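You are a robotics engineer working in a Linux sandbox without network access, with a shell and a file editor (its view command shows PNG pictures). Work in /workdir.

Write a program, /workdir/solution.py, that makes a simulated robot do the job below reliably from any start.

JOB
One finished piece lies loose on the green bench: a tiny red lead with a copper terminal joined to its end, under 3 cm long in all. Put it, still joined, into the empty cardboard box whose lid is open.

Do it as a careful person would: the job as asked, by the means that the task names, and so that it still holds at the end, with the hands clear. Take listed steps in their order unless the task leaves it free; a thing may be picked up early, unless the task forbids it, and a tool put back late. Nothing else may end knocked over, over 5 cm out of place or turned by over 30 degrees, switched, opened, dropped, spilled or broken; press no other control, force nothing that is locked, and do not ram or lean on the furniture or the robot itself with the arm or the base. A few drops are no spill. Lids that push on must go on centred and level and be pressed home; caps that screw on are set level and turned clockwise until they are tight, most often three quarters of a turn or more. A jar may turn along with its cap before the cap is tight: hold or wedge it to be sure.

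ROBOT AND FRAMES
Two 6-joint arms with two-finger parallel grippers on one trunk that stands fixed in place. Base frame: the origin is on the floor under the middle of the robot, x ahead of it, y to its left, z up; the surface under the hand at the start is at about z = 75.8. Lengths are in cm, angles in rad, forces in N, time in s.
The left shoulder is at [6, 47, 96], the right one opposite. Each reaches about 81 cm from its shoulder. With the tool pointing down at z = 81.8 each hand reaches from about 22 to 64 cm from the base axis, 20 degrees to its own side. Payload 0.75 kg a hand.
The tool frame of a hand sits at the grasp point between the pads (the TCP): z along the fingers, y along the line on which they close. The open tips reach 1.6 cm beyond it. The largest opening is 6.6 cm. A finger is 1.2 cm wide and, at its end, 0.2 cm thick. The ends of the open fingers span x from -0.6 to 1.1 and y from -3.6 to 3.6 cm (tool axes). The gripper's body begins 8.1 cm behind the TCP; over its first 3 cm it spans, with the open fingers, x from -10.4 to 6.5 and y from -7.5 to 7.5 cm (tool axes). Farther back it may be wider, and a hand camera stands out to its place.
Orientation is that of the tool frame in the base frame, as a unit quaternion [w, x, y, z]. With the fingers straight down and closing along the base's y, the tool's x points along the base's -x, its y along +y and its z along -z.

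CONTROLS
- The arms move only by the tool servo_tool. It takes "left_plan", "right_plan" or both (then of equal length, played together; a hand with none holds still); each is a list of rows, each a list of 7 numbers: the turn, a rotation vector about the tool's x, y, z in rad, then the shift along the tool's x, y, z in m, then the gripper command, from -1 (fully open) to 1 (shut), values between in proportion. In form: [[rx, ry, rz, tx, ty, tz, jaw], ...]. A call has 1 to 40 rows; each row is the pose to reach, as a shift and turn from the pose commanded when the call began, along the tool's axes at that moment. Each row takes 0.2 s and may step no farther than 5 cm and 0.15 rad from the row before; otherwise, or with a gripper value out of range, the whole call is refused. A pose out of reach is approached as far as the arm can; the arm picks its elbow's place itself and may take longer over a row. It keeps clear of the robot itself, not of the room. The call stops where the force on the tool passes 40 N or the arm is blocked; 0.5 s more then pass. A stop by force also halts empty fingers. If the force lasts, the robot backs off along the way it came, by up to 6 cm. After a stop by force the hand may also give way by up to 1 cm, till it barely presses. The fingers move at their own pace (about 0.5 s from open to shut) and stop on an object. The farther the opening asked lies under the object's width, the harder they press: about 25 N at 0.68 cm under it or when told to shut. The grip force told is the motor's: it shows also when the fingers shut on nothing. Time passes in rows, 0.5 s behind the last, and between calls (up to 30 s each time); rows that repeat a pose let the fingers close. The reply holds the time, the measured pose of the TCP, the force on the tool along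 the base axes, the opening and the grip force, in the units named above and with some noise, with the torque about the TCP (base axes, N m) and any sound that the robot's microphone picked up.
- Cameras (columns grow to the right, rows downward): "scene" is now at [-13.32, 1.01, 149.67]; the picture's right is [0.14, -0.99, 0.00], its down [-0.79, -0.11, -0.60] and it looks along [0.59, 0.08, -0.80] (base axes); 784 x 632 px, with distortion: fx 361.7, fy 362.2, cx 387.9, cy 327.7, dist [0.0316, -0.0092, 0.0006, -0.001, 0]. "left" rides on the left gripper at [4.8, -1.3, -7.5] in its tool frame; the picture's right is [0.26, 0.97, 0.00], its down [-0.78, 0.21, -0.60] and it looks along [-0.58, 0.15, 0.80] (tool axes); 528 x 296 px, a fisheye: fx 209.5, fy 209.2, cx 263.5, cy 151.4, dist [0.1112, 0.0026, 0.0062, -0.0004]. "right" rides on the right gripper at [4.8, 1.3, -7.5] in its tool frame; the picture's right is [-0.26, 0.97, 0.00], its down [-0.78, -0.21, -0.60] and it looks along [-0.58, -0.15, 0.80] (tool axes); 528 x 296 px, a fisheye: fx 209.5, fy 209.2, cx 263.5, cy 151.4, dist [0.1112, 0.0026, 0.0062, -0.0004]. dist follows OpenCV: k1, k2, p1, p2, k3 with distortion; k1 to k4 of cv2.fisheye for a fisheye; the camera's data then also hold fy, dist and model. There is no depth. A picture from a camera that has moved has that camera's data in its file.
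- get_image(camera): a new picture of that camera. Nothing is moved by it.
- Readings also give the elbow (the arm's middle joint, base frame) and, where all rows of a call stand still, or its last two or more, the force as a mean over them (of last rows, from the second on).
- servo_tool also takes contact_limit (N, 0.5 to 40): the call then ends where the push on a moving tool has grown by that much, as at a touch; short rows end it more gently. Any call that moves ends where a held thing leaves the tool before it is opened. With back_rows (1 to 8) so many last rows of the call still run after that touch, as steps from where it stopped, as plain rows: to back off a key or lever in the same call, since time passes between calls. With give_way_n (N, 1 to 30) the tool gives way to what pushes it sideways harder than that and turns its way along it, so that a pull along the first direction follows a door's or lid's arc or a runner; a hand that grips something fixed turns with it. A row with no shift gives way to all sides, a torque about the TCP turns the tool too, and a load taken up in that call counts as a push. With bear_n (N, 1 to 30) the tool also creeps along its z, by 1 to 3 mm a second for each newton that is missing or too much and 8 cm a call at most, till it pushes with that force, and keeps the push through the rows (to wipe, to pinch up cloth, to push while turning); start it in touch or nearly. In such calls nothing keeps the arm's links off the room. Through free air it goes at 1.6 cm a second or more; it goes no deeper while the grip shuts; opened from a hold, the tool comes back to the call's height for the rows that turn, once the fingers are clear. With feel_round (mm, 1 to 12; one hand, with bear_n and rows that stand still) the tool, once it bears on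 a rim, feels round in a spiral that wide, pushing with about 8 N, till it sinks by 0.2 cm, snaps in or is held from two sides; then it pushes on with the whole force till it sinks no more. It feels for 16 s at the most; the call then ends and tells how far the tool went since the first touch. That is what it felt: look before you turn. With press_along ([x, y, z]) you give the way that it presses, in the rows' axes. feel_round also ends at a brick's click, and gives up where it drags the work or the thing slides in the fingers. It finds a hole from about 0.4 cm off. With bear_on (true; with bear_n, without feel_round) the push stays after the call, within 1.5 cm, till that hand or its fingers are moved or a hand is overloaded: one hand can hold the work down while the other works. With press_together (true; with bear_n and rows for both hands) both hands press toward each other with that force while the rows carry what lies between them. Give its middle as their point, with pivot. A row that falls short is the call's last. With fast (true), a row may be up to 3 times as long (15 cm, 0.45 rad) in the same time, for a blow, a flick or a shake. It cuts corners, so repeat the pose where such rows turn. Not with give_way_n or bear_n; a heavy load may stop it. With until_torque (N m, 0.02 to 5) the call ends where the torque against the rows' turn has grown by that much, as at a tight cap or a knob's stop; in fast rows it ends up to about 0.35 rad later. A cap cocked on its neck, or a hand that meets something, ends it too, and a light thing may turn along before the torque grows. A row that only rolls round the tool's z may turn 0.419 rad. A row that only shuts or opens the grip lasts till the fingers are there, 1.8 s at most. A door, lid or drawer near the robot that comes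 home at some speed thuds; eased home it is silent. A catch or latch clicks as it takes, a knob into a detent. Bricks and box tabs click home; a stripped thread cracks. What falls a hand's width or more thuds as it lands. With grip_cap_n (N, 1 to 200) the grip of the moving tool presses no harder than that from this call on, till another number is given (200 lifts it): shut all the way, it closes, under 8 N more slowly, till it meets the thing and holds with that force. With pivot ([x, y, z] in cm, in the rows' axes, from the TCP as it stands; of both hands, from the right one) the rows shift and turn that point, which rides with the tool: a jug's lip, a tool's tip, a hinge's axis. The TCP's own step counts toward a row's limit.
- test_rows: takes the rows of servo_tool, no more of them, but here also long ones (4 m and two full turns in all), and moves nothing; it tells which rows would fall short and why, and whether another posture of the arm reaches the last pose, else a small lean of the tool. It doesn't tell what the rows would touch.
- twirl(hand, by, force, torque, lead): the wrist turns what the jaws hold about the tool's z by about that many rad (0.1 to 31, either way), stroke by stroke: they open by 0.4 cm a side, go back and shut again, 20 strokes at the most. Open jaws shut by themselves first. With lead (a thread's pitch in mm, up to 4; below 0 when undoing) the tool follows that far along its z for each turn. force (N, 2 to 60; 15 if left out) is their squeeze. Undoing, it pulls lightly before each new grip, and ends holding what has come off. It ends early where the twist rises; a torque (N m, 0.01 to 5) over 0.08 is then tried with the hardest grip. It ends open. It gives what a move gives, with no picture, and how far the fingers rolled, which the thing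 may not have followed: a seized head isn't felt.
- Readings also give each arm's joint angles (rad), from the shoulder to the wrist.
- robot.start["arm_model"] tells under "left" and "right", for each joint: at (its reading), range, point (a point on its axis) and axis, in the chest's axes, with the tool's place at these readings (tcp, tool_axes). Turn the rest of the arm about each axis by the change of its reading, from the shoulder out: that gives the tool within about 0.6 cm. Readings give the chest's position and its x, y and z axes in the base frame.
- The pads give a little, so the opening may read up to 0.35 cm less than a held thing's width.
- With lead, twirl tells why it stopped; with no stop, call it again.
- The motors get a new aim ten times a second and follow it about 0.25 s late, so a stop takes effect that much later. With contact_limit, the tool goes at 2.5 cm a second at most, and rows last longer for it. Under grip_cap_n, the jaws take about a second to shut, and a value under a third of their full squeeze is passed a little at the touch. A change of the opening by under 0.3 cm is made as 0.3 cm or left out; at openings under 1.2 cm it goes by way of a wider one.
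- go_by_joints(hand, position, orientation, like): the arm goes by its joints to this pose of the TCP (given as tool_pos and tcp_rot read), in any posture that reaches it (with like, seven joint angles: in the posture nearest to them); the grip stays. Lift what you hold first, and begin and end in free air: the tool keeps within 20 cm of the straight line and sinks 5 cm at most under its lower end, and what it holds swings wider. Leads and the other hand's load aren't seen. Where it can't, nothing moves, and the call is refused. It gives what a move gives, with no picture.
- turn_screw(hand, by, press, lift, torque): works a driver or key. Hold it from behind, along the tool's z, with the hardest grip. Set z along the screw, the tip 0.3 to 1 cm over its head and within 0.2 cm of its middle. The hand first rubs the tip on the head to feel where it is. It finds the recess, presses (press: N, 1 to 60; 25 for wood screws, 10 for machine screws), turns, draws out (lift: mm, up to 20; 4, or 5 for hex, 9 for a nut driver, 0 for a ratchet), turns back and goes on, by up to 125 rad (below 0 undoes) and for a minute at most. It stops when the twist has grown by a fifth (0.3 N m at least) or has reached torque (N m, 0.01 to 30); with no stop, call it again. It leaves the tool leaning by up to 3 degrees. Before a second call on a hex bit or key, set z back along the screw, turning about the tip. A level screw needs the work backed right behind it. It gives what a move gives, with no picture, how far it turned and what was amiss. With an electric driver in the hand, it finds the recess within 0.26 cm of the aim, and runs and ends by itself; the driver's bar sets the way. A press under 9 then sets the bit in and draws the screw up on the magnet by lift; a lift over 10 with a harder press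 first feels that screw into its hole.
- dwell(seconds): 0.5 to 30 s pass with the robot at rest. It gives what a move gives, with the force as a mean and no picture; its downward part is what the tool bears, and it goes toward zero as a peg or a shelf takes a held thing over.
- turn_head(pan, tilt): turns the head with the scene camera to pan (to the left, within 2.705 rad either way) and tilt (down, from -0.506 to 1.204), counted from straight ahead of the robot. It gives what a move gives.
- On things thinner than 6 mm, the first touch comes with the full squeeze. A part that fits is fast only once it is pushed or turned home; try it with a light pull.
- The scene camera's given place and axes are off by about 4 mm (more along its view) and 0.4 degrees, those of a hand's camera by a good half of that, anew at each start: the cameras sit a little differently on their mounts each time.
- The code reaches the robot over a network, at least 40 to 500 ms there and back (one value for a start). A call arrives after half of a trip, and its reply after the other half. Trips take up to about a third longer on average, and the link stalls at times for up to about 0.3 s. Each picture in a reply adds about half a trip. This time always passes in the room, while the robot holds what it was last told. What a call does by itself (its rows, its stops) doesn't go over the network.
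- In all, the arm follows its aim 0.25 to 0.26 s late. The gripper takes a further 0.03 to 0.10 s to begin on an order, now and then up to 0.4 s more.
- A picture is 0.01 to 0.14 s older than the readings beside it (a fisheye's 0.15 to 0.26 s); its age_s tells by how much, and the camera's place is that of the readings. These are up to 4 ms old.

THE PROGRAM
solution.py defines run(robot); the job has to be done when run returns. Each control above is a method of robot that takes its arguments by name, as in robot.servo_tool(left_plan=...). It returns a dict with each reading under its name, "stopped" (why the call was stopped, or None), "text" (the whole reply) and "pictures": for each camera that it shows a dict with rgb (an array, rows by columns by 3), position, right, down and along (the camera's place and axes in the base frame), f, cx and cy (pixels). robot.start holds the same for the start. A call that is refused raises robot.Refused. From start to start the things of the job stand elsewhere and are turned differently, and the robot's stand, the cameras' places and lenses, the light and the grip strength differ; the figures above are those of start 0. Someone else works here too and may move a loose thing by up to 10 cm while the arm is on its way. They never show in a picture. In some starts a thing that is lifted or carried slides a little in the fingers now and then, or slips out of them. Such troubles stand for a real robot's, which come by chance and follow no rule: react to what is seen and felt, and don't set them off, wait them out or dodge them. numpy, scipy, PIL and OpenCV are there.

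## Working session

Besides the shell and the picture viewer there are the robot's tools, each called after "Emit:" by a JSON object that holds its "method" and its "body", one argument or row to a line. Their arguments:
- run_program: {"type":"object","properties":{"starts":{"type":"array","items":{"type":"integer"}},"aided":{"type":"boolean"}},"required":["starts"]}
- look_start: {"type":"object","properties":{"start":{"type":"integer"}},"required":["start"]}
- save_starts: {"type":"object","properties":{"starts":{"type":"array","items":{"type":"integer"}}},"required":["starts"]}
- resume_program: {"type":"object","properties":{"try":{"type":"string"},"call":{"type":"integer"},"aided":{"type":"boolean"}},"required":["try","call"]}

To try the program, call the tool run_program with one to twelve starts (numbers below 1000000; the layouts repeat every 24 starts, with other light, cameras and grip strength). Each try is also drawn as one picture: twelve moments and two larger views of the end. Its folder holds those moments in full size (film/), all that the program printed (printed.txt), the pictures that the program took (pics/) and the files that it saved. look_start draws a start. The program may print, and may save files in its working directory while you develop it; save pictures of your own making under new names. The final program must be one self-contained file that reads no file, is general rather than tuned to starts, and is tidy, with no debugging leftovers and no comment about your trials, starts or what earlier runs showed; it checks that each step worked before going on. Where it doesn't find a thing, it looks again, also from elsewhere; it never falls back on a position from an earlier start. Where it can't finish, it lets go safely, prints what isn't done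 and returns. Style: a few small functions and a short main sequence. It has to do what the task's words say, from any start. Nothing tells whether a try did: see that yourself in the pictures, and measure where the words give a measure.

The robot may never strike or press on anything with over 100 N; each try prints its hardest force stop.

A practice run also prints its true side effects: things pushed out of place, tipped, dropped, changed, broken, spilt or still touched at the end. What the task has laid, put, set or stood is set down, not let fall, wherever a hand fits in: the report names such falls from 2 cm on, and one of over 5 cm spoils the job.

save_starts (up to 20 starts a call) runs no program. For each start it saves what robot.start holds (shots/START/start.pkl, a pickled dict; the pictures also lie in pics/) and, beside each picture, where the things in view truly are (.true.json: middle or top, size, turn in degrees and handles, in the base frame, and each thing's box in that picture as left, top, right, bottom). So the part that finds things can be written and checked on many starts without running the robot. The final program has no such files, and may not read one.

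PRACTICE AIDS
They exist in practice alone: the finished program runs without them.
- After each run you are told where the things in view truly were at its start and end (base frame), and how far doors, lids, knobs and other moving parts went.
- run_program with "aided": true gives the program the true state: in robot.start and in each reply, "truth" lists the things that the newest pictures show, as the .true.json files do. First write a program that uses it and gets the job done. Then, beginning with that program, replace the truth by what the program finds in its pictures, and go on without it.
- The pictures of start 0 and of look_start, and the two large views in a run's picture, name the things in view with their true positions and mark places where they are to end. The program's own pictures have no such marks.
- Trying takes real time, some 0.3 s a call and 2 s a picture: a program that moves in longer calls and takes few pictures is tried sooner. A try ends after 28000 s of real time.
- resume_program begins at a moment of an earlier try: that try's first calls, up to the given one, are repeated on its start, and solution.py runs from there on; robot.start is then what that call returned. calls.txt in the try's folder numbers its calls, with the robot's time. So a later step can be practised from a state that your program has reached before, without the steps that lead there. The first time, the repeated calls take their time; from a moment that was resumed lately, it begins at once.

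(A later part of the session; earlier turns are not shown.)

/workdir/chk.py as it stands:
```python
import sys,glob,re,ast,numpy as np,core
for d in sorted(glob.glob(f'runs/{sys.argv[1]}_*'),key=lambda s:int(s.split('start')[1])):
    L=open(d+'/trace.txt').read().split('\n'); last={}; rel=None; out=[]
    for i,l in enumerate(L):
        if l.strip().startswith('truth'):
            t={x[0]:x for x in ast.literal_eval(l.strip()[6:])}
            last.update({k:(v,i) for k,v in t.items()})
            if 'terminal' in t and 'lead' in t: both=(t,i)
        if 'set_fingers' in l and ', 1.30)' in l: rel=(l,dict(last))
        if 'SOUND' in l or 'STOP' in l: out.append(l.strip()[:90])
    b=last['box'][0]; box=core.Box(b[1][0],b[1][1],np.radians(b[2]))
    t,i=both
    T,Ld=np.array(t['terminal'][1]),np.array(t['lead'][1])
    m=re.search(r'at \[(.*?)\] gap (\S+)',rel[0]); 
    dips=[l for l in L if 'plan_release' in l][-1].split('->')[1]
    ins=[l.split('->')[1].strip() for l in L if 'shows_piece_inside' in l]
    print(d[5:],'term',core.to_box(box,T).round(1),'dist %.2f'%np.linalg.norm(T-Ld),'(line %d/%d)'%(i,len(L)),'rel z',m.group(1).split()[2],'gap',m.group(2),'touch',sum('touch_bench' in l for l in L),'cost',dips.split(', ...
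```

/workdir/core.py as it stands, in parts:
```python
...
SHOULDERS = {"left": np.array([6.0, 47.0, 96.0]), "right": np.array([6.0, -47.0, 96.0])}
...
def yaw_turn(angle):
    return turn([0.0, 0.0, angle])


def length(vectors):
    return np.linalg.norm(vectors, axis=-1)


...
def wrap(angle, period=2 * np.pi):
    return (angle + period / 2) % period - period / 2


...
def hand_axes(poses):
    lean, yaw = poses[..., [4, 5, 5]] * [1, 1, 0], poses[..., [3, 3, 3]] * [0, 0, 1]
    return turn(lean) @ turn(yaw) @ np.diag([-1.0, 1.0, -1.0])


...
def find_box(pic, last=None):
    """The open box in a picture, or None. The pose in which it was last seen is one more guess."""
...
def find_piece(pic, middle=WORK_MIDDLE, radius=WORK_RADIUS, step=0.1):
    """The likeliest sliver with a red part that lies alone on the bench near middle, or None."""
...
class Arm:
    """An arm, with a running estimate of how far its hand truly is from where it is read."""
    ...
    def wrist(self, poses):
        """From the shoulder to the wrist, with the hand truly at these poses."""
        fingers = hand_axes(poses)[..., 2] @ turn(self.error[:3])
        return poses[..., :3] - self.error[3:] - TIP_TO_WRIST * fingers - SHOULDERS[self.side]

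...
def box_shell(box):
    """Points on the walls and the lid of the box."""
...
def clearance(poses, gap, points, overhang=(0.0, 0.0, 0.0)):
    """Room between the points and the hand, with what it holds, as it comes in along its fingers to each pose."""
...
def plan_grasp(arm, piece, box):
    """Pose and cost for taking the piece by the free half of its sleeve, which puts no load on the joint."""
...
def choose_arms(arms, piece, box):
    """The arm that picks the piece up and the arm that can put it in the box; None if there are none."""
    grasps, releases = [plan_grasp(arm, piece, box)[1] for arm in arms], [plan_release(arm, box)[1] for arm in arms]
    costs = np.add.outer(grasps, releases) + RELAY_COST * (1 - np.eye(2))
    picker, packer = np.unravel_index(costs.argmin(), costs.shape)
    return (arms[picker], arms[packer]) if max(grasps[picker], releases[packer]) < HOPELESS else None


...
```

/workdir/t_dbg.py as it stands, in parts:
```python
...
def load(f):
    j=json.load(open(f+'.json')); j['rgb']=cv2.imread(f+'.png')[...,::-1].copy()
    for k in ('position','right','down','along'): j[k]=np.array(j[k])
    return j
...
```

Emit:
{"method": "run_program", "body": {
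  "starts": [20,44,68,92,116,140,33,57,81,30,54,78],
  "aided": true
}}

```text
start 20: the program ran to its end; ended at 75 s after 64 calls; force stops 0; side effects: none; picture: runs/027_start20/film.png
truly, at the start (base frame, cm): packing box middle [54.2, 3.3, 79.2], turned -36.0 degrees; packing box lid middle [62.5, 14.8, 86.4], turned to 150.0 degrees (shut 0.0, open 150.0); parts scoop middle [57.3, -29.0, 77.6], turned -45.0 degrees; parts scale tare button middle [66.4, -9.1, 77.9], slid to -0.0 (shut 0.0, open 0.2)
truly, at the end (base frame, cm): joined copper terminal middle [55.9, 3.3, 76.7], turned -37.0 degrees; packing box middle [54.2, 3.3, 79.2], turned -36.0 degrees
truly, parts that move: packing box lid turns from 0 (shut) to 150 (open) degrees: 150 at the start, 150 to 150 on the way, 150 at the end; parts scale tare button slides from 0 (shut) to 2 (open) mm: -0 at the start, -0 to -0 on the way, -0 at the end
#4 survey(, None) -> [Box(54.74,3.70,324.3), Piece(44.60,-1.36,yaw 138)] 
#45 grip left at -0.26/0.04 skew -166 dip 24 side 1 gap 0.28 F 10
The piece lies in the box.

start 44: the program ran to its end; ended at 65 s after 54 calls; force stops 0; side effects: none; picture: runs/027_start44/film.png
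truly, at the start (base frame, cm): packing box middle [54.2, 3.3, 79.2], turned -36.0 degrees; packing box lid middle [62.5, 14.8, 86.4], turned to 150.0 degrees (shut 0.0, open 150.0); parts scoop middle [57.3, -29.0, 77.6], turned -45.0 degrees; parts scale tare button middle [66.4, -9.1, 77.9], slid to -0.0 (shut 0.0, open 0.2)
truly, at the end (base frame, cm): joined copper terminal middle [54.7, 3.6, 76.7], turned -37.0 degrees; packing box middle [54.2, 3.2, 79.2], turned -35.0 degrees
truly, parts that move: packing box lid turns from 0 (shut) to 150 (open) degrees: 150 at the start, 150 to 150 on the way, 150 at the end; parts scale tare button slides from 0 (shut) to 2 (open) mm: -0 at the start, -0 to -0 on the way, -0 at the end
#4 survey(, None) -> [Box(53.81,2.60,324.8), Piece(43.92,-2.70,yaw 138)] 
#35 grip left at -0.44/-0.00 skew -167 dip 25 side 1 gap 0.27 F 8
The piece lies in the box.

start 68: the program ran to its end; ended at 70 s after 54 calls; force stops 1, the hardest at 40 N; side effects: none; picture: runs/027_start68/film.png
truly, at the start (base frame, cm): packing box middle [54.2, 3.3, 79.2], turned -36.0 degrees; packing box lid middle [62.5, 14.8, 86.4], turned to 150.0 degrees (shut 0.0, open 150.0); parts scoop middle [57.3, -29.0, 77.6], turned -45.0 degrees; parts scale tare button middle [66.4, -9.1, 77.9], slid to -0.0 (shut 0.0, open 0.2)
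truly, at the end (base frame, cm): joined copper terminal middle [54.6, 2.1, 76.6], turned 53.0 degrees; packing box middle [54.3, 3.1, 79.2], turned -35.0 degrees
truly, parts that move: packing box lid turns from 0 (shut) to 150 (open) degrees: 150 at the start, 150 to 150 on the way, 150 at the end; parts scale tare button slides from 0 (shut) to 2 (open) mm: -0 at the start, -0 to -0 on the way, -0 at the end
#4 survey(, None) -> [Box(55.91,4.12,325.0), Piece(46.00,-1.24,yaw 138)] 
#33       STOP stopped in row 2 (left hand): the force on the tool passed its limit at 40 N (the readings are from after the stop); th
#35 grip left at -0.19/0.21 skew -163 dip 25 side 1 gap 0.27 F 10
The piece lies in the box.

start 92: the program ran to its end; ended at 61 s after 45 calls; force stops 0; side effects: none; picture: runs/027_start92/film.png
truly, at the start (base frame, cm): packing box middle [54.2, 3.3, 79.2], turned -36.0 degrees; packing box lid middle [62.5, 14.8, 86.4], turned to 150.0 degrees (shut 0.0, open 150.0); parts scoop middle [57.3, -29.0, 77.6], turned -45.0 degrees; parts scale tare button middle [66.4, -9.1, 77.9], slid to -0.0 (shut 0.0, open 0.2); power bank middle [72.5, 29.4, 77.1], turned -143.0 degrees
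truly, at the end (base frame, cm): joined copper terminal middle [55.2, 4.1, 76.6], turned 54.0 degrees; packing box middle [54.2, 3.3, 79.2], turned -36.0 degrees
truly, parts that move: packing box lid turns from 0 (shut) to 150 (open) degrees: 150 at the start, 150 to 150 on the way, 150 at the end; parts scale tare button slides from 0 (shut) to 2 (open) mm: -0 at the start, -0 to -0 on the way, -0 at the end
#4 survey(, None) -> [Box(54.43,2.94,324.6), Piece(44.53,-2.56,yaw 138)] 
#26 grip left at -0.27/0.32 skew -170 dip 28 side 0 gap 0.27 F 9
The piece lies in the box.

start 116: the program ran to its end; ended at 135 s after 94 calls; force stops 0; side effects: none; picture: runs/027_start116/film.png
truly, at the start (base frame, cm): packing box middle [54.2, 3.3, 79.2], turned -36.0 degrees; parts scoop middle [57.3, -29.0, 77.6], turned -45.0 degrees; packing box lid middle [62.5, 14.8, 86.4], turned to 150.0 degrees (shut 0.0, open 150.0); parts scale tare button middle [66.4, -9.1, 77.9], slid to -0.0 (shut 0.0, open 0.2)
truly, at the end (base frame, cm): joined copper terminal middle [60.0, -3.1, 76.7], turned -16.0 degrees; packing box middle [60.0, -2.6, 79.2], turned -10.0 degrees
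truly, parts that move: packing box lid turns from 0 (shut) to 150 (open) degrees: 150 at the start, 150 to 150 on the way, 150 at the end; parts scale tare button slides from 0 (shut) to 2 (open) mm: -0 at the start, -0 to -0 on the way, -0 at the end; second third parts cabinet drawer slides from 0 (shut) to 125 (open) mm: 0 at the start, 0 to 0 on the way, 0 at the end; second second parts cabinet drawer slides from 0 (shut) to 125 (open) mm: 0 at the start, 0 to 0 on the way, 0 at the end; top third parts cabinet drawer slides from 0 (shut) to 125 (open) mm: 0 at the start, 0 to 0 on the way, 0 at the end; top second parts cabinet drawer slides from 0 (shut) to 125 (open) mm: 0 at the start, 0 to 0 on the way, 0 at the end; third third parts cabinet drawer slides from 0 (shut) to 125 (open) mm: 0 at the start, 0 to 0 on the way, 0 at the end; third second parts cabinet drawer slides from 0 (shut) to 125 (open) mm: 0 at the start, 0 to 0 on the way, 0 at the end
#4 survey(, None) -> [Box(54.37,3.86,324.6), Piece(44.38,-1.42,yaw 139)] 
#35 grip left at -0.40/0.06 skew -167 dip 26 side 1 gap 0.26 F 8
#40 align_to_box(left, Box(53.83,0.20,327.4)) -> False err [-0.5 -2.9  0.2] [-0.37 -0.32  0.13] sd [2.3 2.2 2.
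#40 put_in_box(left, Box(53.83,0.20,327.4)) -> False 
#42 deliver(left, Box(54.37,3.86,324.6)) -> False 
#48 put_on_bench(left, Box(54.37,3.86,324.6)) -> None 
#53 survey(, Box(54.37,3.86,324.6)) -> [Box(60.17,-2.04,350.9), Piece(38.58,-2.59,yaw 172)] 
#74 grip right at -0.31/0.29 skew -179 dip 5 side -1 gap 0.35 F 8
The piece lies in the box.

start 140: the program ran to its end; ended at 134 s after 91 calls; force stops 0; side effects: terminal on the floor; lead was pushed out of place; lead came off; lead is still touched; picture: runs/027_start140/film.png
truly, at the start (base frame, cm): packing box middle [54.2, 3.3, 79.2], turned -36.0 degrees; packing box lid middle [62.5, 14.8, 86.4], turned to 150.0 degrees (shut 0.0, open 150.0); parts scoop middle [57.3, -29.0, 77.6], turned -45.0 degrees; parts scale tare button middle [66.4, -9.1, 77.9], slid to -0.0 (shut 0.0, open 0.2)
truly, at the end (base frame, cm): packing box middle [55.3, 4.4, 79.2], turned -38.0 degrees; joined red lead middle [-9.6, 40.8, 83.5], turned 51.0 degrees
truly, parts that move: packing box lid turns from 0 (shut) to 150 (open) degrees: 150 at the start, 150 to 150 on the way, 150 at the end; parts scale tare button slides from 0 (shut) to 2 (open) mm: -0 at the start, -0 to -0 on the way, -0 at the end; top third parts cabinet drawer slides from 0 (shut) to 125 (open) mm: 0 at the start, 0 to 0 on the way, 0 at the end; top right parts cabinet drawer slides from 0 (shut) to 125 (open) mm: 0 at the start, 0 to 0 on the way, 0 at the end; second third parts cabinet drawer slides from 0 (shut) to 125 (open) mm: 0 at the start, 0 to 0 on the way, 0 at the end; top second parts cabinet drawer slides from 0 (shut) to 125 (open) mm: 0 at the start, 0 to 0 on the way, 0 at the end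; second right parts cabinet drawer slides from 0 (shut) to 125 (open) mm: 0 at the start, 0 to 0 on the way, 0 at the end; second second parts cabinet drawer slides from 0 (shut) to 125 (open) mm: 0 at the start, 0 to 0 on the way, 0 at the end
#4 survey(, None) -> [Box(54.77,3.53,325.1), Piece(44.86,-1.82,yaw 138)] 
      SOUND ['heard: pop, thud']
      SOUND ['heard: thud']
#59 grip left at -0.47/-0.04 skew -168 dip 26 side 1 gap 0.00 F 8
#59 pick(left, Piece(44.86,-1.82,yaw 138), Box(54.77,3.53,325.1)) -> False 
#68 survey(, Box(54.77,3.53,325.1)) -> [Box(55.71,4.64,322.9), None] 
#73 shows_piece_inside(pic, Box(55.71,4.64,322.9)) -> False 
#76 shows_piece_inside(pic, Box(55.71,4.64,322.9)) -> False 
#77 look_into_box([left, right], Box(55.71,4.64,322.9)) -> False 
#91 search_by_hand([left, right], ) -> None 
Not done: the joined piece is not in the box; its terminal was heard to come off.

start 33: the program ran to its end; ended at 84 s after 70 calls; force stops 0; side effects: none; picture: runs/027_start33/film.png
truly, at the start (base frame, cm): packing box middle [38.1, 6.7, 79.2], turned 7.0 degrees; packing box lid middle [36.4, 20.9, 86.4], turned to 150.0 degrees (shut 0.0, open 150.0); power bank middle [30.5, 37.0, 77.1], turned -98.0 degrees; parts scale tare button middle [53.4, 5.5, 77.9], slid to -0.0 (shut 0.0, open 0.2); earphone cord middle [41.1, 36.2, 76.1]; parts scoop middle [61.0, -15.0, 77.6], turned 0.0 degrees; earphone jack middle [51.6, 30.0, 76.3], turned -90.0 degrees
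truly, at the end (base frame, cm): joined copper terminal middle [36.9, 6.5, 76.7], turned 7.0 degrees; packing box middle [38.1, 6.7, 79.2], turned 7.0 degrees; power bank middle [30.5, 37.0, 77.1], turned -98.0 degrees; packing box lid middle [36.4, 20.9, 86.4], turned to 150.0 degrees (shut 0.0, open 150.0); used blue glove middle [41.7, 47.0, 81.3]; teal scrap pail middle [41.4, 47.4, 81.3], turned -90.0 degrees; earphone middle [34.3, 46.2, 76.7], turned -85.0 degrees; tea bottle cap middle [48.3, 60.7, 93.3], turned -162.0 degrees; earphone cord middle [41.1, 36.2, 76.1]; phone middle [35.6, 59.8, 76.4], turned -102.0 degrees; tea bottle middle [48.3, 60.7, 85.0], turned -162.0 degrees; earphone jack middle [51.6, 30.0, 76.3], turned -90.0 degrees
truly, parts that move: packing box lid turns from 0 (shut) to 150 (open) degrees: 150 at the start, 150 to 150 on the way, 150 at the end; parts scale tare button slides from 0 (shut) to 2 (open) mm: -0 at the start, -0 to -0 on the way, -0 at the end
#4 survey(, None) -> [Box(38.57,7.34,6.7), Piece(33.08,-4.22,yaw 178)] 
#50 grip left at -0.22/-0.21 skew -164 dip 20 side 1 gap 0.29 F 8
The piece lies in the box.

start 57: the program ran to its end; ended at 77 s after 57 calls; force stops 0; side effects: lead on the floor; lead was pushed out of place; lead came off; lead was dropped, not set down; picture: runs/027_start57/film.png
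truly, at the start (base frame, cm): packing box middle [38.1, 6.7, 79.2], turned 7.0 degrees; packing box lid middle [36.4, 20.9, 86.4], turned to 150.0 degrees (shut 0.0, open 150.0); power bank middle [30.5, 37.0, 77.1], turned -98.0 degrees; parts scale tare button middle [53.4, 5.5, 77.9], slid to -0.0 (shut 0.0, open 0.2); earphone cord middle [41.1, 36.2, 76.1]; used blue glove middle [41.7, 47.0, 81.3]; teal scrap pail middle [41.4, 47.4, 81.3], turned -90.0 degrees; parts scale middle [62.0, 11.0, 76.9], turned -90.0 degrees; earphone middle [34.3, 46.2, 76.7], turned -85.0 degrees
truly, at the end (base frame, cm): packing box middle [38.1, 6.7, 79.2], turned 7.0 degrees; power bank middle [30.5, 37.0, 77.1], turned -98.0 degrees; packing box lid middle [36.4, 20.9, 86.4], turned to 150.0 degrees (shut 0.0, open 150.0); used blue glove middle [41.7, 47.0, 81.3]; teal scrap pail middle [41.4, 47.4, 81.3], turned -90.0 degrees; earphone middle [34.3, 46.2, 76.7], turned -85.0 degrees; earphone cord middle [41.1, 36.2, 76.1]; phone middle [35.6, 59.8, 76.4], turned -102.0 degrees; tea bottle middle [48.3, 60.7, 85.0], turned -162.0 degrees; earphone jack middle [51.6, 30.0, 76.3], turned -90.0 degrees
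truly, parts that move: packing box lid turns from 0 (shut) to 150 (open) degrees: 150 at the start, 150 to 150 on the way, 150 at the end; parts scale tare button slides from 0 (shut) to 2 (open) mm: -0 at the start, -0 to -0 on the way, -0 at the end; top left parts cabinet drawer slides from 0 (shut) to 125 (open) mm: 0 at the start, 0 to 0 on the way, 0 at the end; second left parts cabinet drawer slides from 0 (shut) to 125 (open) mm: 0 at the start, 0 to 0 on the way, 0 at the end; top second parts cabinet drawer slides from 0 (shut) to 125 (open) mm: 0 at the start, 0 to 0 on the way, 0 at the end; second second parts cabinet drawer slides from 0 (shut) to 125 (open) mm: 0 at the start, 0 to 0 on the way, 0 at the end; third left parts cabinet drawer slides from 0 (shut) to 125 (open) mm: 0 at the start, 0 to 0 on the way, 0 at the end; third second parts cabinet drawer slides from 0 (shut) to 125 (open) mm: 0 at the start, 0 to 0 on the way, 0 at the end
#4 survey(, None) -> [Box(38.13,7.20,6.7), Piece(33.11,-4.53,yaw 179)] 
      SOUND ['heard: pop, thud, thud']
#25 grip left at -0.15/0.34 skew -169 dip 23 side 0 gap 0.00 F 8
#25 pick(left, Piece(33.11,-4.53,yaw 179), Box(38.13,7.20,6.7)) -> False 
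#34 survey(, Box(38.13,7.20,6.7)) -> [Box(38.55,7.30,6.8), None] 
#39 shows_piece_inside(pic, Box(38.55,7.30,6.8)) -> False 
#42 shows_piece_inside(pic, Box(38.55,7.30,6.8)) -> False 
#43 look_into_box([left, right], Box(38.55,7.30,6.8)) -> False 
#57 search_by_hand([left, right], ) -> None 
Not done: the joined piece is not in the box; its terminal was heard to come off.

start 81: the program ran to its end; ended at 68 s after 56 calls; force stops 0; side effects: none; picture: runs/027_start81/film.png
truly, at the start (base frame, cm): joined copper terminal middle [32.0, -5.0, 76.3], turned 0.0 degrees; packing box middle [38.1, 6.7, 79.2], turned 7.0 degrees; packing box lid middle [36.4, 20.9, 86.4], turned to 150.0 degrees (shut 0.0, open 150.0); earphone cord middle [41.1, 36.2, 76.1]; power bank middle [30.5, 37.0, 77.1], turned -98.0 degrees; earphone jack middle [51.6, 30.0, 76.3], turned -90.0 degrees; parts scale tare button middle [53.4, 5.5, 77.9], slid to -0.0 (shut 0.0, open 0.2); joined red lead middle [33.1, -4.9, 76.2], turned 0.0 degrees; used blue glove middle [41.7, 47.0, 81.3]; teal scrap pail middle [41.4, 47.4, 81.3], turned -90.0 degrees; parts scale middle [62.0, 11.0, 76.9], turned -90.0 degrees; earphone middle [34.3, 46.2, 76.7], turned -85.0 degrees; parts scoop middle [61.0, -15.0, 77.6], turned 0.0 degrees; tea bottle cap middle [48.3, 60.7, 93.3], turned -162.0 degrees
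truly, at the end (base frame, cm): joined copper terminal middle [36.5, 6.5, 76.7], turned 6.0 degrees; packing box middle [38.1, 6.7, 79.2], turned 7.0 degrees; power bank middle [30.5, 37.0, 77.1], turned -98.0 degrees; packing box lid middle [36.4, 20.9, 86.4], turned to 150.0 degrees (shut 0.0, open 150.0); used blue glove middle [41.7, 47.0, 81.3]; teal scrap pail middle [41.4, 47.4, 81.3], turned -90.0 degrees; earphone middle [34.3, 46.2, 76.7], turned -85.0 degrees; tea bottle cap middle [48.3, 60.7, 93.3], turned -162.0 degrees; earphone cord middle [41.1, 36.2, 76.1]; phone middle [35.6, 59.8, 76.4], turned -102.0 degrees; tea bottle middle [48.3, 60.7, 85.0], turned -162.0 degrees; earphone jack middle [51.6, 30.0, 76.3], turned -90.0 degrees
truly, parts that move: packing box lid turns from 0 (shut) to 150 (open) degrees: 150 at the start, 150 to 150 on the way, 150 at the end; parts scale tare button slides from 0 (shut) to 2 (open) mm: -0 at the start, -0 to -0 on the way, -0 at the end
#4 survey(, None) -> [Box(38.72,7.05,7.3), Piece(33.55,-4.83,yaw 179)] 
#36 grip left at -0.47/-0.07 skew -171 dip 22 side -0 gap 0.27 F 9
The piece lies in the box.

start 30: the program ran to its end; ended at 80 s after 49 calls; force stops 2, the hardest at 40 N; side effects: none; picture: runs/027_start30/film.png
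truly, at the start (base frame, cm): packing box middle [53.0, 1.9, 79.2], turned -35.0 degrees; packing box lid middle [61.1, 13.6, 86.4], turned to 150.0 degrees (shut 0.0, open 150.0); parts scoop middle [57.3, -36.1, 77.6], turned -45.0 degrees
truly, at the end (base frame, cm): packing box middle [53.0, 1.9, 79.2], turned -35.0 degrees
truly, parts that move: packing box lid turns from 0 (shut) to 150 (open) degrees: 150 at the start, 150 to 150 on the way, 150 at the end; parts scale tare button slides from 0 (shut) to 2 (open) mm: -0 at the start, -0 to -0 on the way, -0 at the end
#4 survey(, None) -> [Box(53.03,2.68,324.9), Piece(44.42,-8.50,yaw 136)] 
#25 grip right at -0.30/0.03 skew -174 dip 5 side 1 gap 0.36 F 8
#41       STOP stopped in row 2 (right hand): the force on the tool passed its limit at 40 N (the readings are from after the stop); t
#43       STOP stopped in row 2 (right hand): the force on the tool passed its limit at 40 N (the readings are from after the stop); t
The piece lies in the box.

start 54: the program ran to its end; ended at 67 s after 56 calls; force stops 0; side effects: none; picture: runs/027_start54/film.png
truly, at the start (base frame, cm): packing box middle [53.0, 1.9, 79.2], turned -35.0 degrees; packing box lid middle [61.1, 13.6, 86.4], turned to 150.0 degrees (shut 0.0, open 150.0); parts scoop middle [57.3, -36.1, 77.6], turned -45.0 degrees
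truly, at the end (base frame, cm): packing box middle [53.0, 1.9, 79.2], turned -35.0 degrees
truly, parts that move: packing box lid turns from 0 (shut) to 150 (open) degrees: 150 at the start, 150 to 150 on the way, 150 at the end; parts scale tare button slides from 0 (shut) to 2 (open) mm: -0 at the start, -0 to -0 on the way, -0 at the end
#4 survey(, None) -> [Box(52.82,1.60,325.7), Piece(44.39,-9.74,yaw 138)] 
#36 grip right at -0.37/-0.03 skew -175 dip 5 side 1 gap 0.33 F 8
The piece lies in the box.

start 78: the program ran to its end; ended at 151 s after 85 calls; force stops 0; side effects: none; picture: runs/027_start78/film.png
truly, at the start (base frame, cm): packing box middle [53.0, 1.9, 79.2], turned -35.0 degrees; packing box lid middle [61.1, 13.6, 86.4], turned to 150.0 degrees (shut 0.0, open 150.0); parts scoop middle [57.3, -36.1, 77.6], turned -45.0 degrees; parts scale tare button middle [66.4, -16.2, 77.9], slid to -0.0 (shut 0.0, open 0.2)
truly, at the end (base frame, cm): packing box middle [52.6, 1.5, 79.2], turned -35.0 degrees
truly, parts that move: packing box lid turns from 0 (shut) to 150 (open) degrees: 150 at the start, 150 to 150 on the way, 150 at the end; parts scale tare button slides from 0 (shut) to 2 (open) mm: -0 at the start, -0 to -0 on the way, -0 at the end
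#4 survey(, None) -> [Box(52.58,2.47,325.8), Piece(44.05,-8.63,yaw 138)] 
#37 grip right at -0.43/0.14 skew -174 dip 5 side 1 gap 0.62 F 6
#37 pick(right, Piece(44.05,-8.63,yaw 138), Box(52.58,2.47,325.8)) -> False 
#42 survey(, Box(52.58,2.47,325.8)) -> [Box(52.56,2.48,325.7), Piece(43.85,-8.71,yaw 122)] 
#63 grip right at -0.35/-0.04 skew -178 dip 5 side 2 gap 0.36 F 9
The piece lies in the box.
```

```bash
cd /workdir && python chk.py 027 2>&1 | cut -c1-170; for s in 57 140; do echo == $s; grep -B22 -A4 -m1 "SOUND" runs/027_start$s/trace.txt | cut -c1-210; done; grep -B12 -A6 "gap 0.62" runs/027_start78/trace.txt | cut -c1-200 | head -40
```

```text
027_start20 term [1.4 1.  0.7] dist 1.09 (line 113/126) rel z 77.17 gap 1.26/0.0 touch 3 cost  3.01]  ['True'] []
027_start30 term [-0.8  0.2  0.7] dist 1.08 (line 90/109) rel z 77.25 gap 1.36/0.2 touch 1 cost  2.76]  ['True'] ['STOP stopped in row 2 (right hand): the force on the to
027_start33 term [-1.2 -0.1  0.7] dist 1.02 (line 124/137) rel z 76.67 gap 1.27/0.0 touch 3 cost  0.18]  ['True'] []
027_start44 term [0.2 0.6 0.7] dist 1.09 (line 102/115) rel z 77. gap 1.28/0.1 touch 2 cost  2.14]  ['True'] []
027_start54 term [-1.9 -0.4  0.7] dist 1.07 (line 102/115) rel z 77. gap 1.33/0.1 touch 2 cost  2.30]  ['True'] []
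027_start57 term [ -7.5 -11.3   0.2] dist 1.10 (line 48/101) rel z 76.21 gap 1.33/2.0 touch 1 cost  0.12]  ['False', 'False'] ["SOUND ['heard: pop, thud, thud']"]
027_start68 term [ 0.8 -0.6  0.6] dist 1.12 (line 104/117) rel z 77.05 gap 1.26/0.0 touch 2 cost  2.67]  ['True'] ['STOP stopped in row 2 (left hand): the force on the to
027_start78 term [-1.9 -0.3  0.7] dist 1.16 (line 167/178) rel z 76.83 gap 1.36/0.0 touch 3 cost  2.36]  ['True'] []
027_start81 term [-1.6 -0.   0.7] dist 1.12 (line 105/118) rel z 76.81 gap 1.27/0.0 touch 2 cost  0.19]  ['True'] []
027_start92 term [0.3 1.2 0.6] dist 1.03 (line 89/102) rel z 76.79 gap 1.28/0.0 touch 1 cost  2.08]  ['True'] []
027_start116 term [ 0.1 -0.5  0.7] dist 1.12 (line 196/209) rel z 77.82 gap 1.36/0.0 touch 3 cost  5.85]  ['True'] []
027_start140 term [-47.7  14.6 -75.8] dist 90.96 (line 111/160) rel z 76.25 gap 1.44/0.1 touch 4 cost  2.37]  ['False', 'False'] ["SOUND ['heard: pop, thud']", "SOUND ['h
== 57
#11 settle(left, [ 33.41  -4.52  76.    13.9    6.1  -22.9 ], 7.50, 1.00) -> True 
#12 find_piece(pic, [33.11 -4.53 76.2 ], 14) -> None 
#12 find_box(pic, Box(38.13,7.20,6.7)) -> Box(38.22,7.31,6.4) 
#12 still_there(, Piece(33.11,-4.53,yaw -178), Box(38.13,7.20,6.7)) -> True 
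#13 find_piece(pic, [33.11 -4.53 76.2 ], 7, 0.04) -> Piece(33.17,-4.58,yaw -178) 
#13 align_to_piece(left, Piece(33.11,-4.53,yaw -178)) -> Piece(33.11,-4.53,yaw -178) err [ 0.4 -1.2  0. ] [0.17 0.24 0.04] sd [2.1 1.9 2.7] [0.43 0.33 0.37]
#14 move(left, [ 32.14  -4.86  79.    13.9    6.1  -22.9 ]) -> True off [ 0.01 -0.19 -0.03 -0.2  -0.4   0.1 ] F [-8.3, 21.0, 3.7] d 57.2 gap 1.96/0.1 t 17.9
#14 settle(left, [ 33.41  -4.52  76.    13.9    6.1  -22.9 ], 3.00, 0.50) -> True 
#16 follow_piece(pic, Piece(33.11,-4.53,yaw -178)) -> Piece(33.20,-4.58,yaw -177) 
#16 align_to_piece(left, Piece(33.11,-4.53,yaw -178)) -> Piece(33.11,-4.53,yaw -177) err [ 0.2 -1.4 -0. ] [0.1  0.3  0.02] sd [1.9 1.7 2.7] [0.35 0.2  0.36]
#17 move(left, [ 32.99  -4.63  77.    13.9    6.1  -22.9 ]) -> True off [-0.06  0.04 -0.02  0.1   0.1   0.2 ] F [-9.8, 24.4, 3.4] d 57.3 gap 1.96/0.1 t 19.4
#17 settle(left, [ 33.41  -4.52  76.    13.9    6.1  -22.9 ], 1.00, 0.25) -> True 
#18 follow_piece(pic, Piece(33.11,-4.53,yaw -178)) -> Piece(33.14,-4.53,yaw -178) 
#18 align_to_piece(left, Piece(33.11,-4.53,yaw -178)) -> Piece(33.11,-4.53,yaw -178) err [ 0.2 -1.5 -0.1] [0.08 0.3  0.01] sd [1.9 1.6 2.7] [0.35 0.17 0.35]
#19 move_bear_n(left, [ 33.    -4.63  76.97  13.9    6.1  -22.9 ]) -> True off [ 0.44 -0.17 -0.9  -0.1  -0.1  -0.2 ] F [-12.0, 26.0, 9.1] d 57.6 gap 1.89/0.2 t 22.5
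#19 touch_bench(left, [ 33.41  -4.52  76.    13.9    6.1  -22.9 ]) -> True err [ 0.3 -1.6 -0. ] [-0.04  0.25  0.14] sd [1.9 1.6 2.7] [0.15 0.11 0.1 ]
#20 follow_piece(pic, Piece(33.11,-4.53,yaw -178)) -> Piece(33.15,-4.52,yaw -177) 
#20 close_in(left, Piece(33.11,-4.53,yaw -178), [ 33.41  -4.52  76.    13.9    6.1  -22.9 ]) -> Piece(33.15,-4.52,yaw -177) 
      truth [('terminal', [32.0, -5.4, 76.2], ''), ('box', [38.1, 6.7, 79.2], 7.0), ('lead', [33.1, -5.3, 76.2], '')]
#21 set_fingers(left, 1.30) -> None at [ 33.4   -4.98  76.21  13.7    5.6  -23.2 ] gap 1.33/2.0
#22 set_fingers(left, 0.88) -> None at [ 33.41  -5.    76.21  13.6    5.5  -23.2 ] gap 1.07/2.3
      truth [('terminal', [11.0, 36.2, 6.9], ''), ('box', [38.1, 6.7, 79.2], 7.0)]
      SOUND ['heard: pop, thud, thud']
#23 set_fingers(left, 0.46) -> None at [ 33.45  -4.99  76.21  13.7    5.6  -23.4 ] gap 0.59/0.2
      truth [('terminal', [-7.8, 16.3, 4.7], ''), ('box', [38.1, 6.7, 79.2], 7.0)]
#24 set_fingers(left, 0) -> None at [ 33.44  -5.    76.21  13.8    5.6  -23.5 ] gap 0.0/7.8
#25 set_fingers(left, 0) -> None at [ 33.44  -5.    76.21  13.8    5.6  -23.5 ] gap 0.0/7.6
== 140
#45 move(left, [ 45.08  -2.26  78.74 -22.4  -11.4  -26.5 ]) -> True off [-0.22  0.47 -2.42 -0.    1.5   0.9 ] F [4.7, -5.0, -4.0] d 54.7 gap 2.01/0.1 t 58.5
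#46 move(left, [ 43.35  -1.16  79.   -22.4   -9.5  -25.2 ]) -> True off [ 0.43  0.05 -0.25 -0.   -0.   -0.2 ] F [14.1, -18.8, -8.3] d 53.7 gap 2.01/0.0 t 60.2
#47 move(left, [ 43.71  -1.22  79.   -22.    -9.4  -25.4 ]) -> True off [-0.18  0.19 -0.01  0.2   0.2   0.1 ] F [4.0, -5.0, -7.2] d 53.6 gap 2.01/0.2 t 61.4
#47 settle(left, [ 45.15  -1.75  76.   -22.    -9.4  -25.4 ], 3.00, 0.50) -> True 
#49 follow_piece(pic, Piece(44.86,-1.82,yaw 143)) -> Piece(44.86,-1.88,yaw 145) 
#49 align_to_piece(left, Piece(44.86,-1.82,yaw 143)) -> Piece(44.86,-1.82,yaw 145) err [ 0.  -5.3  0.3] [-0.12 -0.52  0.12] sd [2.  1.9 2.7] [0.2  0.14 0.13]
#50 move(left, [ 44.67  -1.57  77.   -22.    -9.4  -25.4 ]) -> True off [ 0.11 -0.46  2.38  0.2  -1.4  -1.  ] F [-6.0, 6.7, 3.8] d 54.5 gap 2.01/0.1 t 63.8
#51 move(left, [ 44.67  -1.57  77.   -22.    -9.4  -25.4 ]) -> True off [-0.11  0.04 -0.19 -0.   -0.   -0.  ] F [-13.8, 18.8, 4.0] d 54.4 gap 2.01/0.1 t 65.1
#51 settle(left, [ 45.15  -1.75  76.   -22.    -9.4  -25.4 ], 1.00, 0.25) -> True 
#52 follow_piece(pic, Piece(44.86,-1.82,yaw 143)) -> Piece(44.81,-1.79,yaw 145) 
#52 align_to_piece(left, Piece(44.86,-1.82,yaw 143)) -> Piece(44.86,-1.82,yaw 145) err [ 0.1 -5.2  0.3] [-0.1  -0.53  0.12] sd [2.  1.9 2.7] [0.2  0.1  0.15]
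      truth [('terminal', [43.8, -1.4, 76.3], ''), ('box', [54.4, 3.2, 79.2], -35.0), ('lead', [44.7, -2.1, 76.2], '')]
#53 move_bear_n(left, [ 44.76  -1.6   76.82 -22.    -9.4  -25.4 ]) -> True off [ 0.44 -0.45 -0.59 -0.2  -0.2  -0.1 ] F [-15.6, 18.4, 8.7] d 55.1 gap 1.98/0.0 t 68.7
#53 touch_bench(left, [ 45.15  -1.75  76.   -22.    -9.4  -25.4 ]) -> True err [ 0.1 -5.2  0.3] [-0.1  -0.53  0.13] sd [2.  1.9 2.7] [0.16 0.1  0.08]
#54 follow_piece(pic, Piece(44.86,-1.82,yaw 143)) -> Piece(44.78,-1.83,yaw 146) 
#54 close_in(left, Piece(44.86,-1.82,yaw 143), [ 45.1  -2.   76.  -22.   -9.4 -25.4]) -> Piece(44.78,-1.83,yaw 146) 
#55 set_fingers(left, 1.30) -> None at [ 45.16  -2.14  76.25 -22.3   -9.8  -25.6 ] gap 1.44/0.1
      truth [('terminal', [43.8, -1.4, 76.3], ''), ('box', [54.4, 3.2, 79.2], -35.0), ('lead', [44.6, -2.2, 76.2], '')]
#56 set_fingers(left, 0.88) -> None at [ 45.12  -2.28  76.22 -22.5  -10.   -25.6 ] gap 0.75/0.1
      truth [('terminal', [43.2, -2.0, 76.3], ''), ('box', [54.4, 3.2, 79.2], -35.0), ('lead', [44.2, -2.4, 76.2], '')]
#57 set_fingers(left, 0.46) -> None at [ 45.14  -2.31  76.22 -22.4  -10.1  -25.7 ] gap 0.57/0.8
      truth [('terminal', [18.3, 30.7, 11.5], ''), ('box', [54.4, 3.2, 79.2], -35.0)]
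      SOUND ['heard: pop, thud']
#58 set_fingers(left, 0) -> None at [ 45.5   -2.09  76.15 -22.2  -10.1  -26.  ] gap 0.0/8.9
      truth [('terminal', [26.7, 45.3, 0.2], ''), ('box', [54.4, 3.2, 79.2], -35.0)]
      SOUND ['heard: thud']
#59 set_fingers(left, 0) -> None at [ 45.5   -2.09  76.15 -22.2  -10.1  -26.  ] gap 0.0/8.3
#28 move(right, [ 44.28  -8.89  77.   -45.5   -2.6   -5.  ]) -> True off [ 0.32  0.28  0.92 -0.    0.9  -0.8 ] F [3.6, 4.5, 4.7] d 53.4 gap 1.96/0.0 t 44.1
#29 move(right, [ 44.28  -8.89  77.   -45.5   -2.6   -5.  ]) -> True off [-0.08 -0.15 -0.27  0.   -0.2   0.2 ] F [-4.6, -3.9, 3.5] d 53.3 gap 1.96/0.0 t 45.6
#29 settle(right, [ 44.37  -8.94  76.   -45.5   -2.6   -5.  ], 1.00, 0.25) -> True 
#30 follow_piece(pic, Piece(44.05,-8.63,yaw 130)) -> Piece(44.00,-8.57,yaw 130) 
#30 align_to_piece(right, Piece(44.05,-8.63,yaw 130)) -> Piece(44.05,-8.63,yaw 130) err [-1.9 -1.2  0.5] [-0.49  0.39 -0.08] sd [1.8 1.8 2.8] [0.1  0.11 0.17]
#31 move_bear_n(right, [ 44.31  -8.91  76.73 -45.5   -2.6   -5.  ]) -> True off [-0.07 -0.18 -0.69  0.   -0.2   0.4 ] F [-9.0, -9.2, 9.4] d 53.3 gap 2.06/3.1 t 49.5
#31 touch_bench(right, [ 44.37  -8.94  76.   -45.5   -2.6   -5.  ]) -> True err [-1.9 -1.2  0.5] [-0.5   0.4  -0.06] sd [1.8 1.8 2.8] [0.1  0.1  0.09]
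#32 follow_piece(pic, Piece(44.05,-8.63,yaw 130)) -> Piece(44.07,-8.65,yaw 129) 
#32 close_in(right, Piece(44.05,-8.63,yaw 130), [ 44.25  -8.86  76.   -45.5   -2.6   -5.  ]) -> Piece(44.07,-8.65,yaw 129) 
#33 set_fingers(right, 1.30) -> None at [ 44.17  -9.19  76.06 -44.9   -3.2   -4.5 ] gap 1.4/4.5
#34 set_fingers(right, 0.88) -> None at [ 44.16  -9.21  76.05 -45.2   -3.    -4.3 ] gap 1.24/5.1
      truth [('terminal', [43.9, -8.5, 76.3], ''), ('box', [53.0, 1.9, 79.2], -35.0), ('lead', [44.5, -9.4, 76.2], '')]
#35 set_fingers(right, 0.46) -> None at [ 44.14  -9.24  76.05 -44.9   -3.1   -4.3 ] gap 0.62/4.8
#36 set_fingers(right, 0) -> None at [ 44.14  -9.24  76.05 -44.9   -3.1   -4.3 ] gap 0.62/4.8
#37 set_fingers(right, 0) -> None at [ 44.14  -9.24  76.05 -44.9   -3.1   -4.3 ] gap 0.62/5.5
#37 pick(right, Piece(44.05,-8.63,yaw 138), Box(52.58,2.47,325.8)) -> False 
#38 move(right, [ 44.67  -8.7   78.21 -44.9   -1.5   -5.9 ]) -> True off [-0.35 -0.33 -2.1  -0.3  -1.    1.  ] F [17.9, 18.0, -6.3] d 53.2 gap 2.0/0.1 t 66.3
#39 move(right, [ 42.87  -8.31  93.   -44.9   -3.1   -4.3 ]) -> True off [-0.07 -0.18 -0.81 -0.3  -0.7   0.4 ] F [-2.2, -3.3, -9.4] d 56.1 gap 2.02/0.2 t 70.4
      truth [('terminal', [43.9, -8.5, 76.3], ''), ('box', [53.0, 1.9, 79.2], -35.0)]
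#40 move(right, [ 23.   -40.89 106.     0.     0.     0.  ]) -> True off [ 0.32 -0.15  0.3   0.3   2.1  -1.6 ] F [10.8, 2.9, 6.7] d 36.7 gap 2.02/0.0 t 73.5
#42 find_box(pic, Box(52.58,2.47,325.8)) -> Box(52.56,2.48,325.7) 
```

```bash
cd /workdir && cat t_plan2.py; cat > t5.py <<'E'
import pickle,numpy as np
from core import *
class R: pass
for s in range(24):
    st=pickle.load(open(f'shots/{s}/start.pkl','rb')); p=st['pictures']['scene']
    box,piece=find_box(p),find_piece(p); r=R(); r.start=st
    arms=[Arm(r,x) for x in SHOULDERS]; a,b=choose_arms(arms,piece,box)
    g,c=plan_grasp(a,piece,box); ax=hand_axes(g); d=yaw_turn(piece.yaw); sh=box_shell(box)
    out=[]
    for dip in (5,8,11):
        P=np.array([np.r_[g[:3],g[3]-wrap(g[3]-piece.yaw,np.pi)+np.radians(sk),np.radians(dip)*d[:2,1]+np.radians(sd)*d[:2,0]] for sk in (-8,0,8) for sd in (-4,0,4)])
        out.append(round(float(clearance(P,2,sh).max()),1))
    print(s,a.side,b.side,'dip %.0f side %.0f skew %.0f room %.1f cost %.1f reach %.0f'%(-np.degrees(ax[:,2]@d[:,0]),np.degrees(ax[2,1]),np.degrees(wrap(g[3]-piece.yaw,np.pi)),clearance(g[None],2,sh)[0],c,length(a.wrist(g))),'room at 5/8/11',out)
E
python t5.py
```

```text
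from core import *
import core,boxm,pickle,geo,sys
from multiprocessing import Pool
np.set_printoptions(suppress=True,precision=1)
class R:
    def __init__(s,k): s.start=pickle.load(open(f'shots/{k}/start.pkl','rb'))
def one(s):
    b=Box(*boxm.true_box(s)); piece=find_piece(geo.load(f'shots/{s}/pics/000_scene.png')); out=[]
    arms=[Arm(R(s),side) for side in SHOULDERS]
    ch=choose_arms(arms,piece,b)
    for arm in dict.fromkeys(ch):
        g,cg=plan_grasp(arm,piece,b); r0,c0=plan_release(arm,b); ax=hand_axes(g); d=yaw_turn(piece.yaw)[:,0]
        lean=lambda p:np.degrees(np.hypot(*p[4:]))
        line=f'{s:2d} {arm.side:5s} grasp {cg:4.1f} skew {np.degrees(wrap(g[3]-piece.yaw)):4.0f} dip {-np.degrees(ax[:,2]@d):3.0f} side {np.degrees(ax[2,1]):3.0f} room {clearance(g[None],GRASP_GAP,box_shell(b))[0]:4.1f} | rel0 {c0:4.1f}'
        arm.holds=lambda:True
        for flip in (1,-1):
            arm.overhang=2.05*d@ax*[flip,0,1]
            r,cr=plan_release(arm,b)
            line+=f' | {cr:4.1f} at {to_box(b,r[:3])} end {to_box(b,r[:3]+hand_axes(r)@arm.overhang)} lean {lean(r):3.0f} room {clearance(r[None],RELEASE_GAP,box_shell(b),arm.overhang)[0]:4.1f}'
        out.append(line)
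    return '\n'.join(out)
if __name__=='__main__':
    print('\n'.join(Pool(2).map(one,range(24))))
0 left left dip 8 side -3 skew -2 room 9.8 cost 0.8 reach 58 room at 5/8/11 [11.4, 11.6, 11.8]
1 right right dip 5 side 0 skew -0 room 4.7 cost 0.2 reach 45 room at 5/8/11 [5.7, 5.8, 5.9]
2 right right dip 5 side 0 skew -1 room 4.1 cost 0.3 reach 43 room at 5/8/11 [5.0, 5.1, 5.2]
3 left left dip 14 side -2 skew 3 room 2.4 cost 1.2 reach 56 room at 5/8/11 [1.7, 2.2, 2.6]
4 right right dip 5 side -0 skew 0 room 3.3 cost 0.2 reach 41 room at 5/8/11 [4.5, 4.2, 4.0]
5 right right dip 7 side 4 skew -3 room 1.8 cost 1.5 reach 46 room at 5/8/11 [1.7, 2.0, 2.2]Traceback (most recent call last):
  File "/workdir/t5.py", line 7, in <module>
    arms=[Arm(r,x) for x in SHOULDERS]; a,b=choose_arms(arms,piece,box)
                                            ~~~~~~~~~~~^^^^^^^^^^^^^^^^
  File "/workdir/core.py", line 562, in choose_arms
    grasps, releases = [plan_grasp(arm, piece, box)[1] for arm in arms], [plan_release(arm, box)[1] for arm in arms]
                        ~~~~~~~~~~^^^^^^^^^^^^^^^^^
  File "/workdir/core.py", line 531, in plan_grasp
    shell, spot = box_shell(box), along_piece(piece, GRIP_AT)
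                  ~~~~~~~~~^^^^^
  File "/workdir/core.py", line 483, in box_shell
    return from_box(box, np.r_[walls, from_lid(lid)])
  File "/workdir/core.py", line 83, in from_box
    return np.asarray(points) @ yaw_turn(box.yaw).T + [box.x, box.y, BENCH_Z]
                                         ^^^^^^^
AttributeError: 'NoneType' object has no attribute 'yaw'
```

```bash
cd /workdir && sed -i 's/box,piece=find_box(p),find_piece(p)/box,piece=Box(*boxm.true_box(s)),find_piece(p)/; s/^import pickle,numpy as np/import pickle,numpy as np,boxm/' t5.py && python t5.py
```

```text
0 left left dip 8 side -3 skew -2 room 8.5 cost 0.8 reach 58 room at 5/8/11 [10.2, 10.4, 10.6]
1 right right dip 5 side 0 skew -0 room 4.8 cost 0.2 reach 45 room at 5/8/11 [5.8, 5.9, 6.0]
2 right right dip 5 side 0 skew -1 room 3.7 cost 0.3 reach 43 room at 5/8/11 [4.6, 4.6, 4.7]
3 left left dip 10 side -3 skew 6 room 2.4 cost 1.1 reach 56 room at 5/8/11 [2.0, 2.4, 2.8]
4 right right dip 5 side 0 skew 0 room 3.2 cost 0.2 reach 41 room at 5/8/11 [4.4, 4.1, 3.9]
5 right right dip 7 side 4 skew -2 room 1.9 cost 1.3 reach 46 room at 5/8/11 [1.9, 2.1, 2.4]
6 right right dip 5 side 2 skew 6 room 2.3 cost 0.7 reach 54 room at 5/8/11 [2.6, 2.5, 2.3]
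7 right right dip 5 side -0 skew 0 room 7.1 cost 0.2 reach 45 room at 5/8/11 [8.2, 8.1, 8.0]
8 right right dip 5 side 0 skew -1 room 3.0 cost 0.6 reach 44 room at 5/8/11 [3.7, 4.2, 4.5]
9 left left dip 25 side 1 skew 13 room 1.1 cost 5.1 reach 57 room at 5/8/11 [-0.2, -0.1, -0.0]
10 right right dip 5 side -0 skew 0 room 4.0 cost 0.2 reach 42 room at 5/8/11 [5.0, 4.8, 4.6]
11 right right dip 5 side -0 skew 0 room 16.3 cost 0.2 reach 41 room at 5/8/11 [17.2, 17.1, 17.1]
12 right right dip 5 side 3 skew 9 room 1.9 cost 1.2 reach 39 room at 5/8/11 [2.0, 1.9, 1.8]
13 right right dip 5 side 1 skew -0 room 2.7 cost 0.3 reach 40 room at 5/8/11 [3.3, 3.2, 3.0]
14 left left dip 9 side -3 skew -3 room 3.5 cost 1.0 reach 58 room at 5/8/11 [5.3, 5.5, 5.7]
15 right right dip 6 side 0 skew -0 room 2.8 cost 0.3 reach 45 room at 5/8/11 [2.5, 3.5, 4.5]
16 left left dip 11 side 5 skew -1 room 1.5 cost 2.2 reach 57 room at 5/8/11 [1.3, 1.4, 1.6]
17 right right dip 5 side 0 skew -0 room 4.1 cost 0.2 reach 44 room at 5/8/11 [5.0, 5.0, 4.9]
18 right right dip 5 side -0 skew 0 room 4.7 cost 0.2 reach 45 room at 5/8/11 [5.8, 5.8, 5.9]
19 left left dip 8 side -3 skew -3 room 5.0 cost 0.9 reach 58 room at 5/8/11 [4.5, 5.5, 6.5]
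20 left left dip 24 side 2 skew 16 room 0.7 cost 6.1 reach 54 room at 5/8/11 [-0.7, -0.7, -0.6]
21 right right dip 5 side -0 skew -0 room 5.4 cost 0.2 reach 38 room at 5/8/11 [6.6, 6.6, 6.7]
22 right right dip 5 side 1 skew 3 room 2.6 cost 0.4 reach 48 room at 5/8/11 [2.8, 2.7, 2.6]
23 left left dip 12 side 0 skew 2 room 2.5 cost 1.3 reach 57 room at 5/8/11 [1.4, 1.9, 2.5]
```

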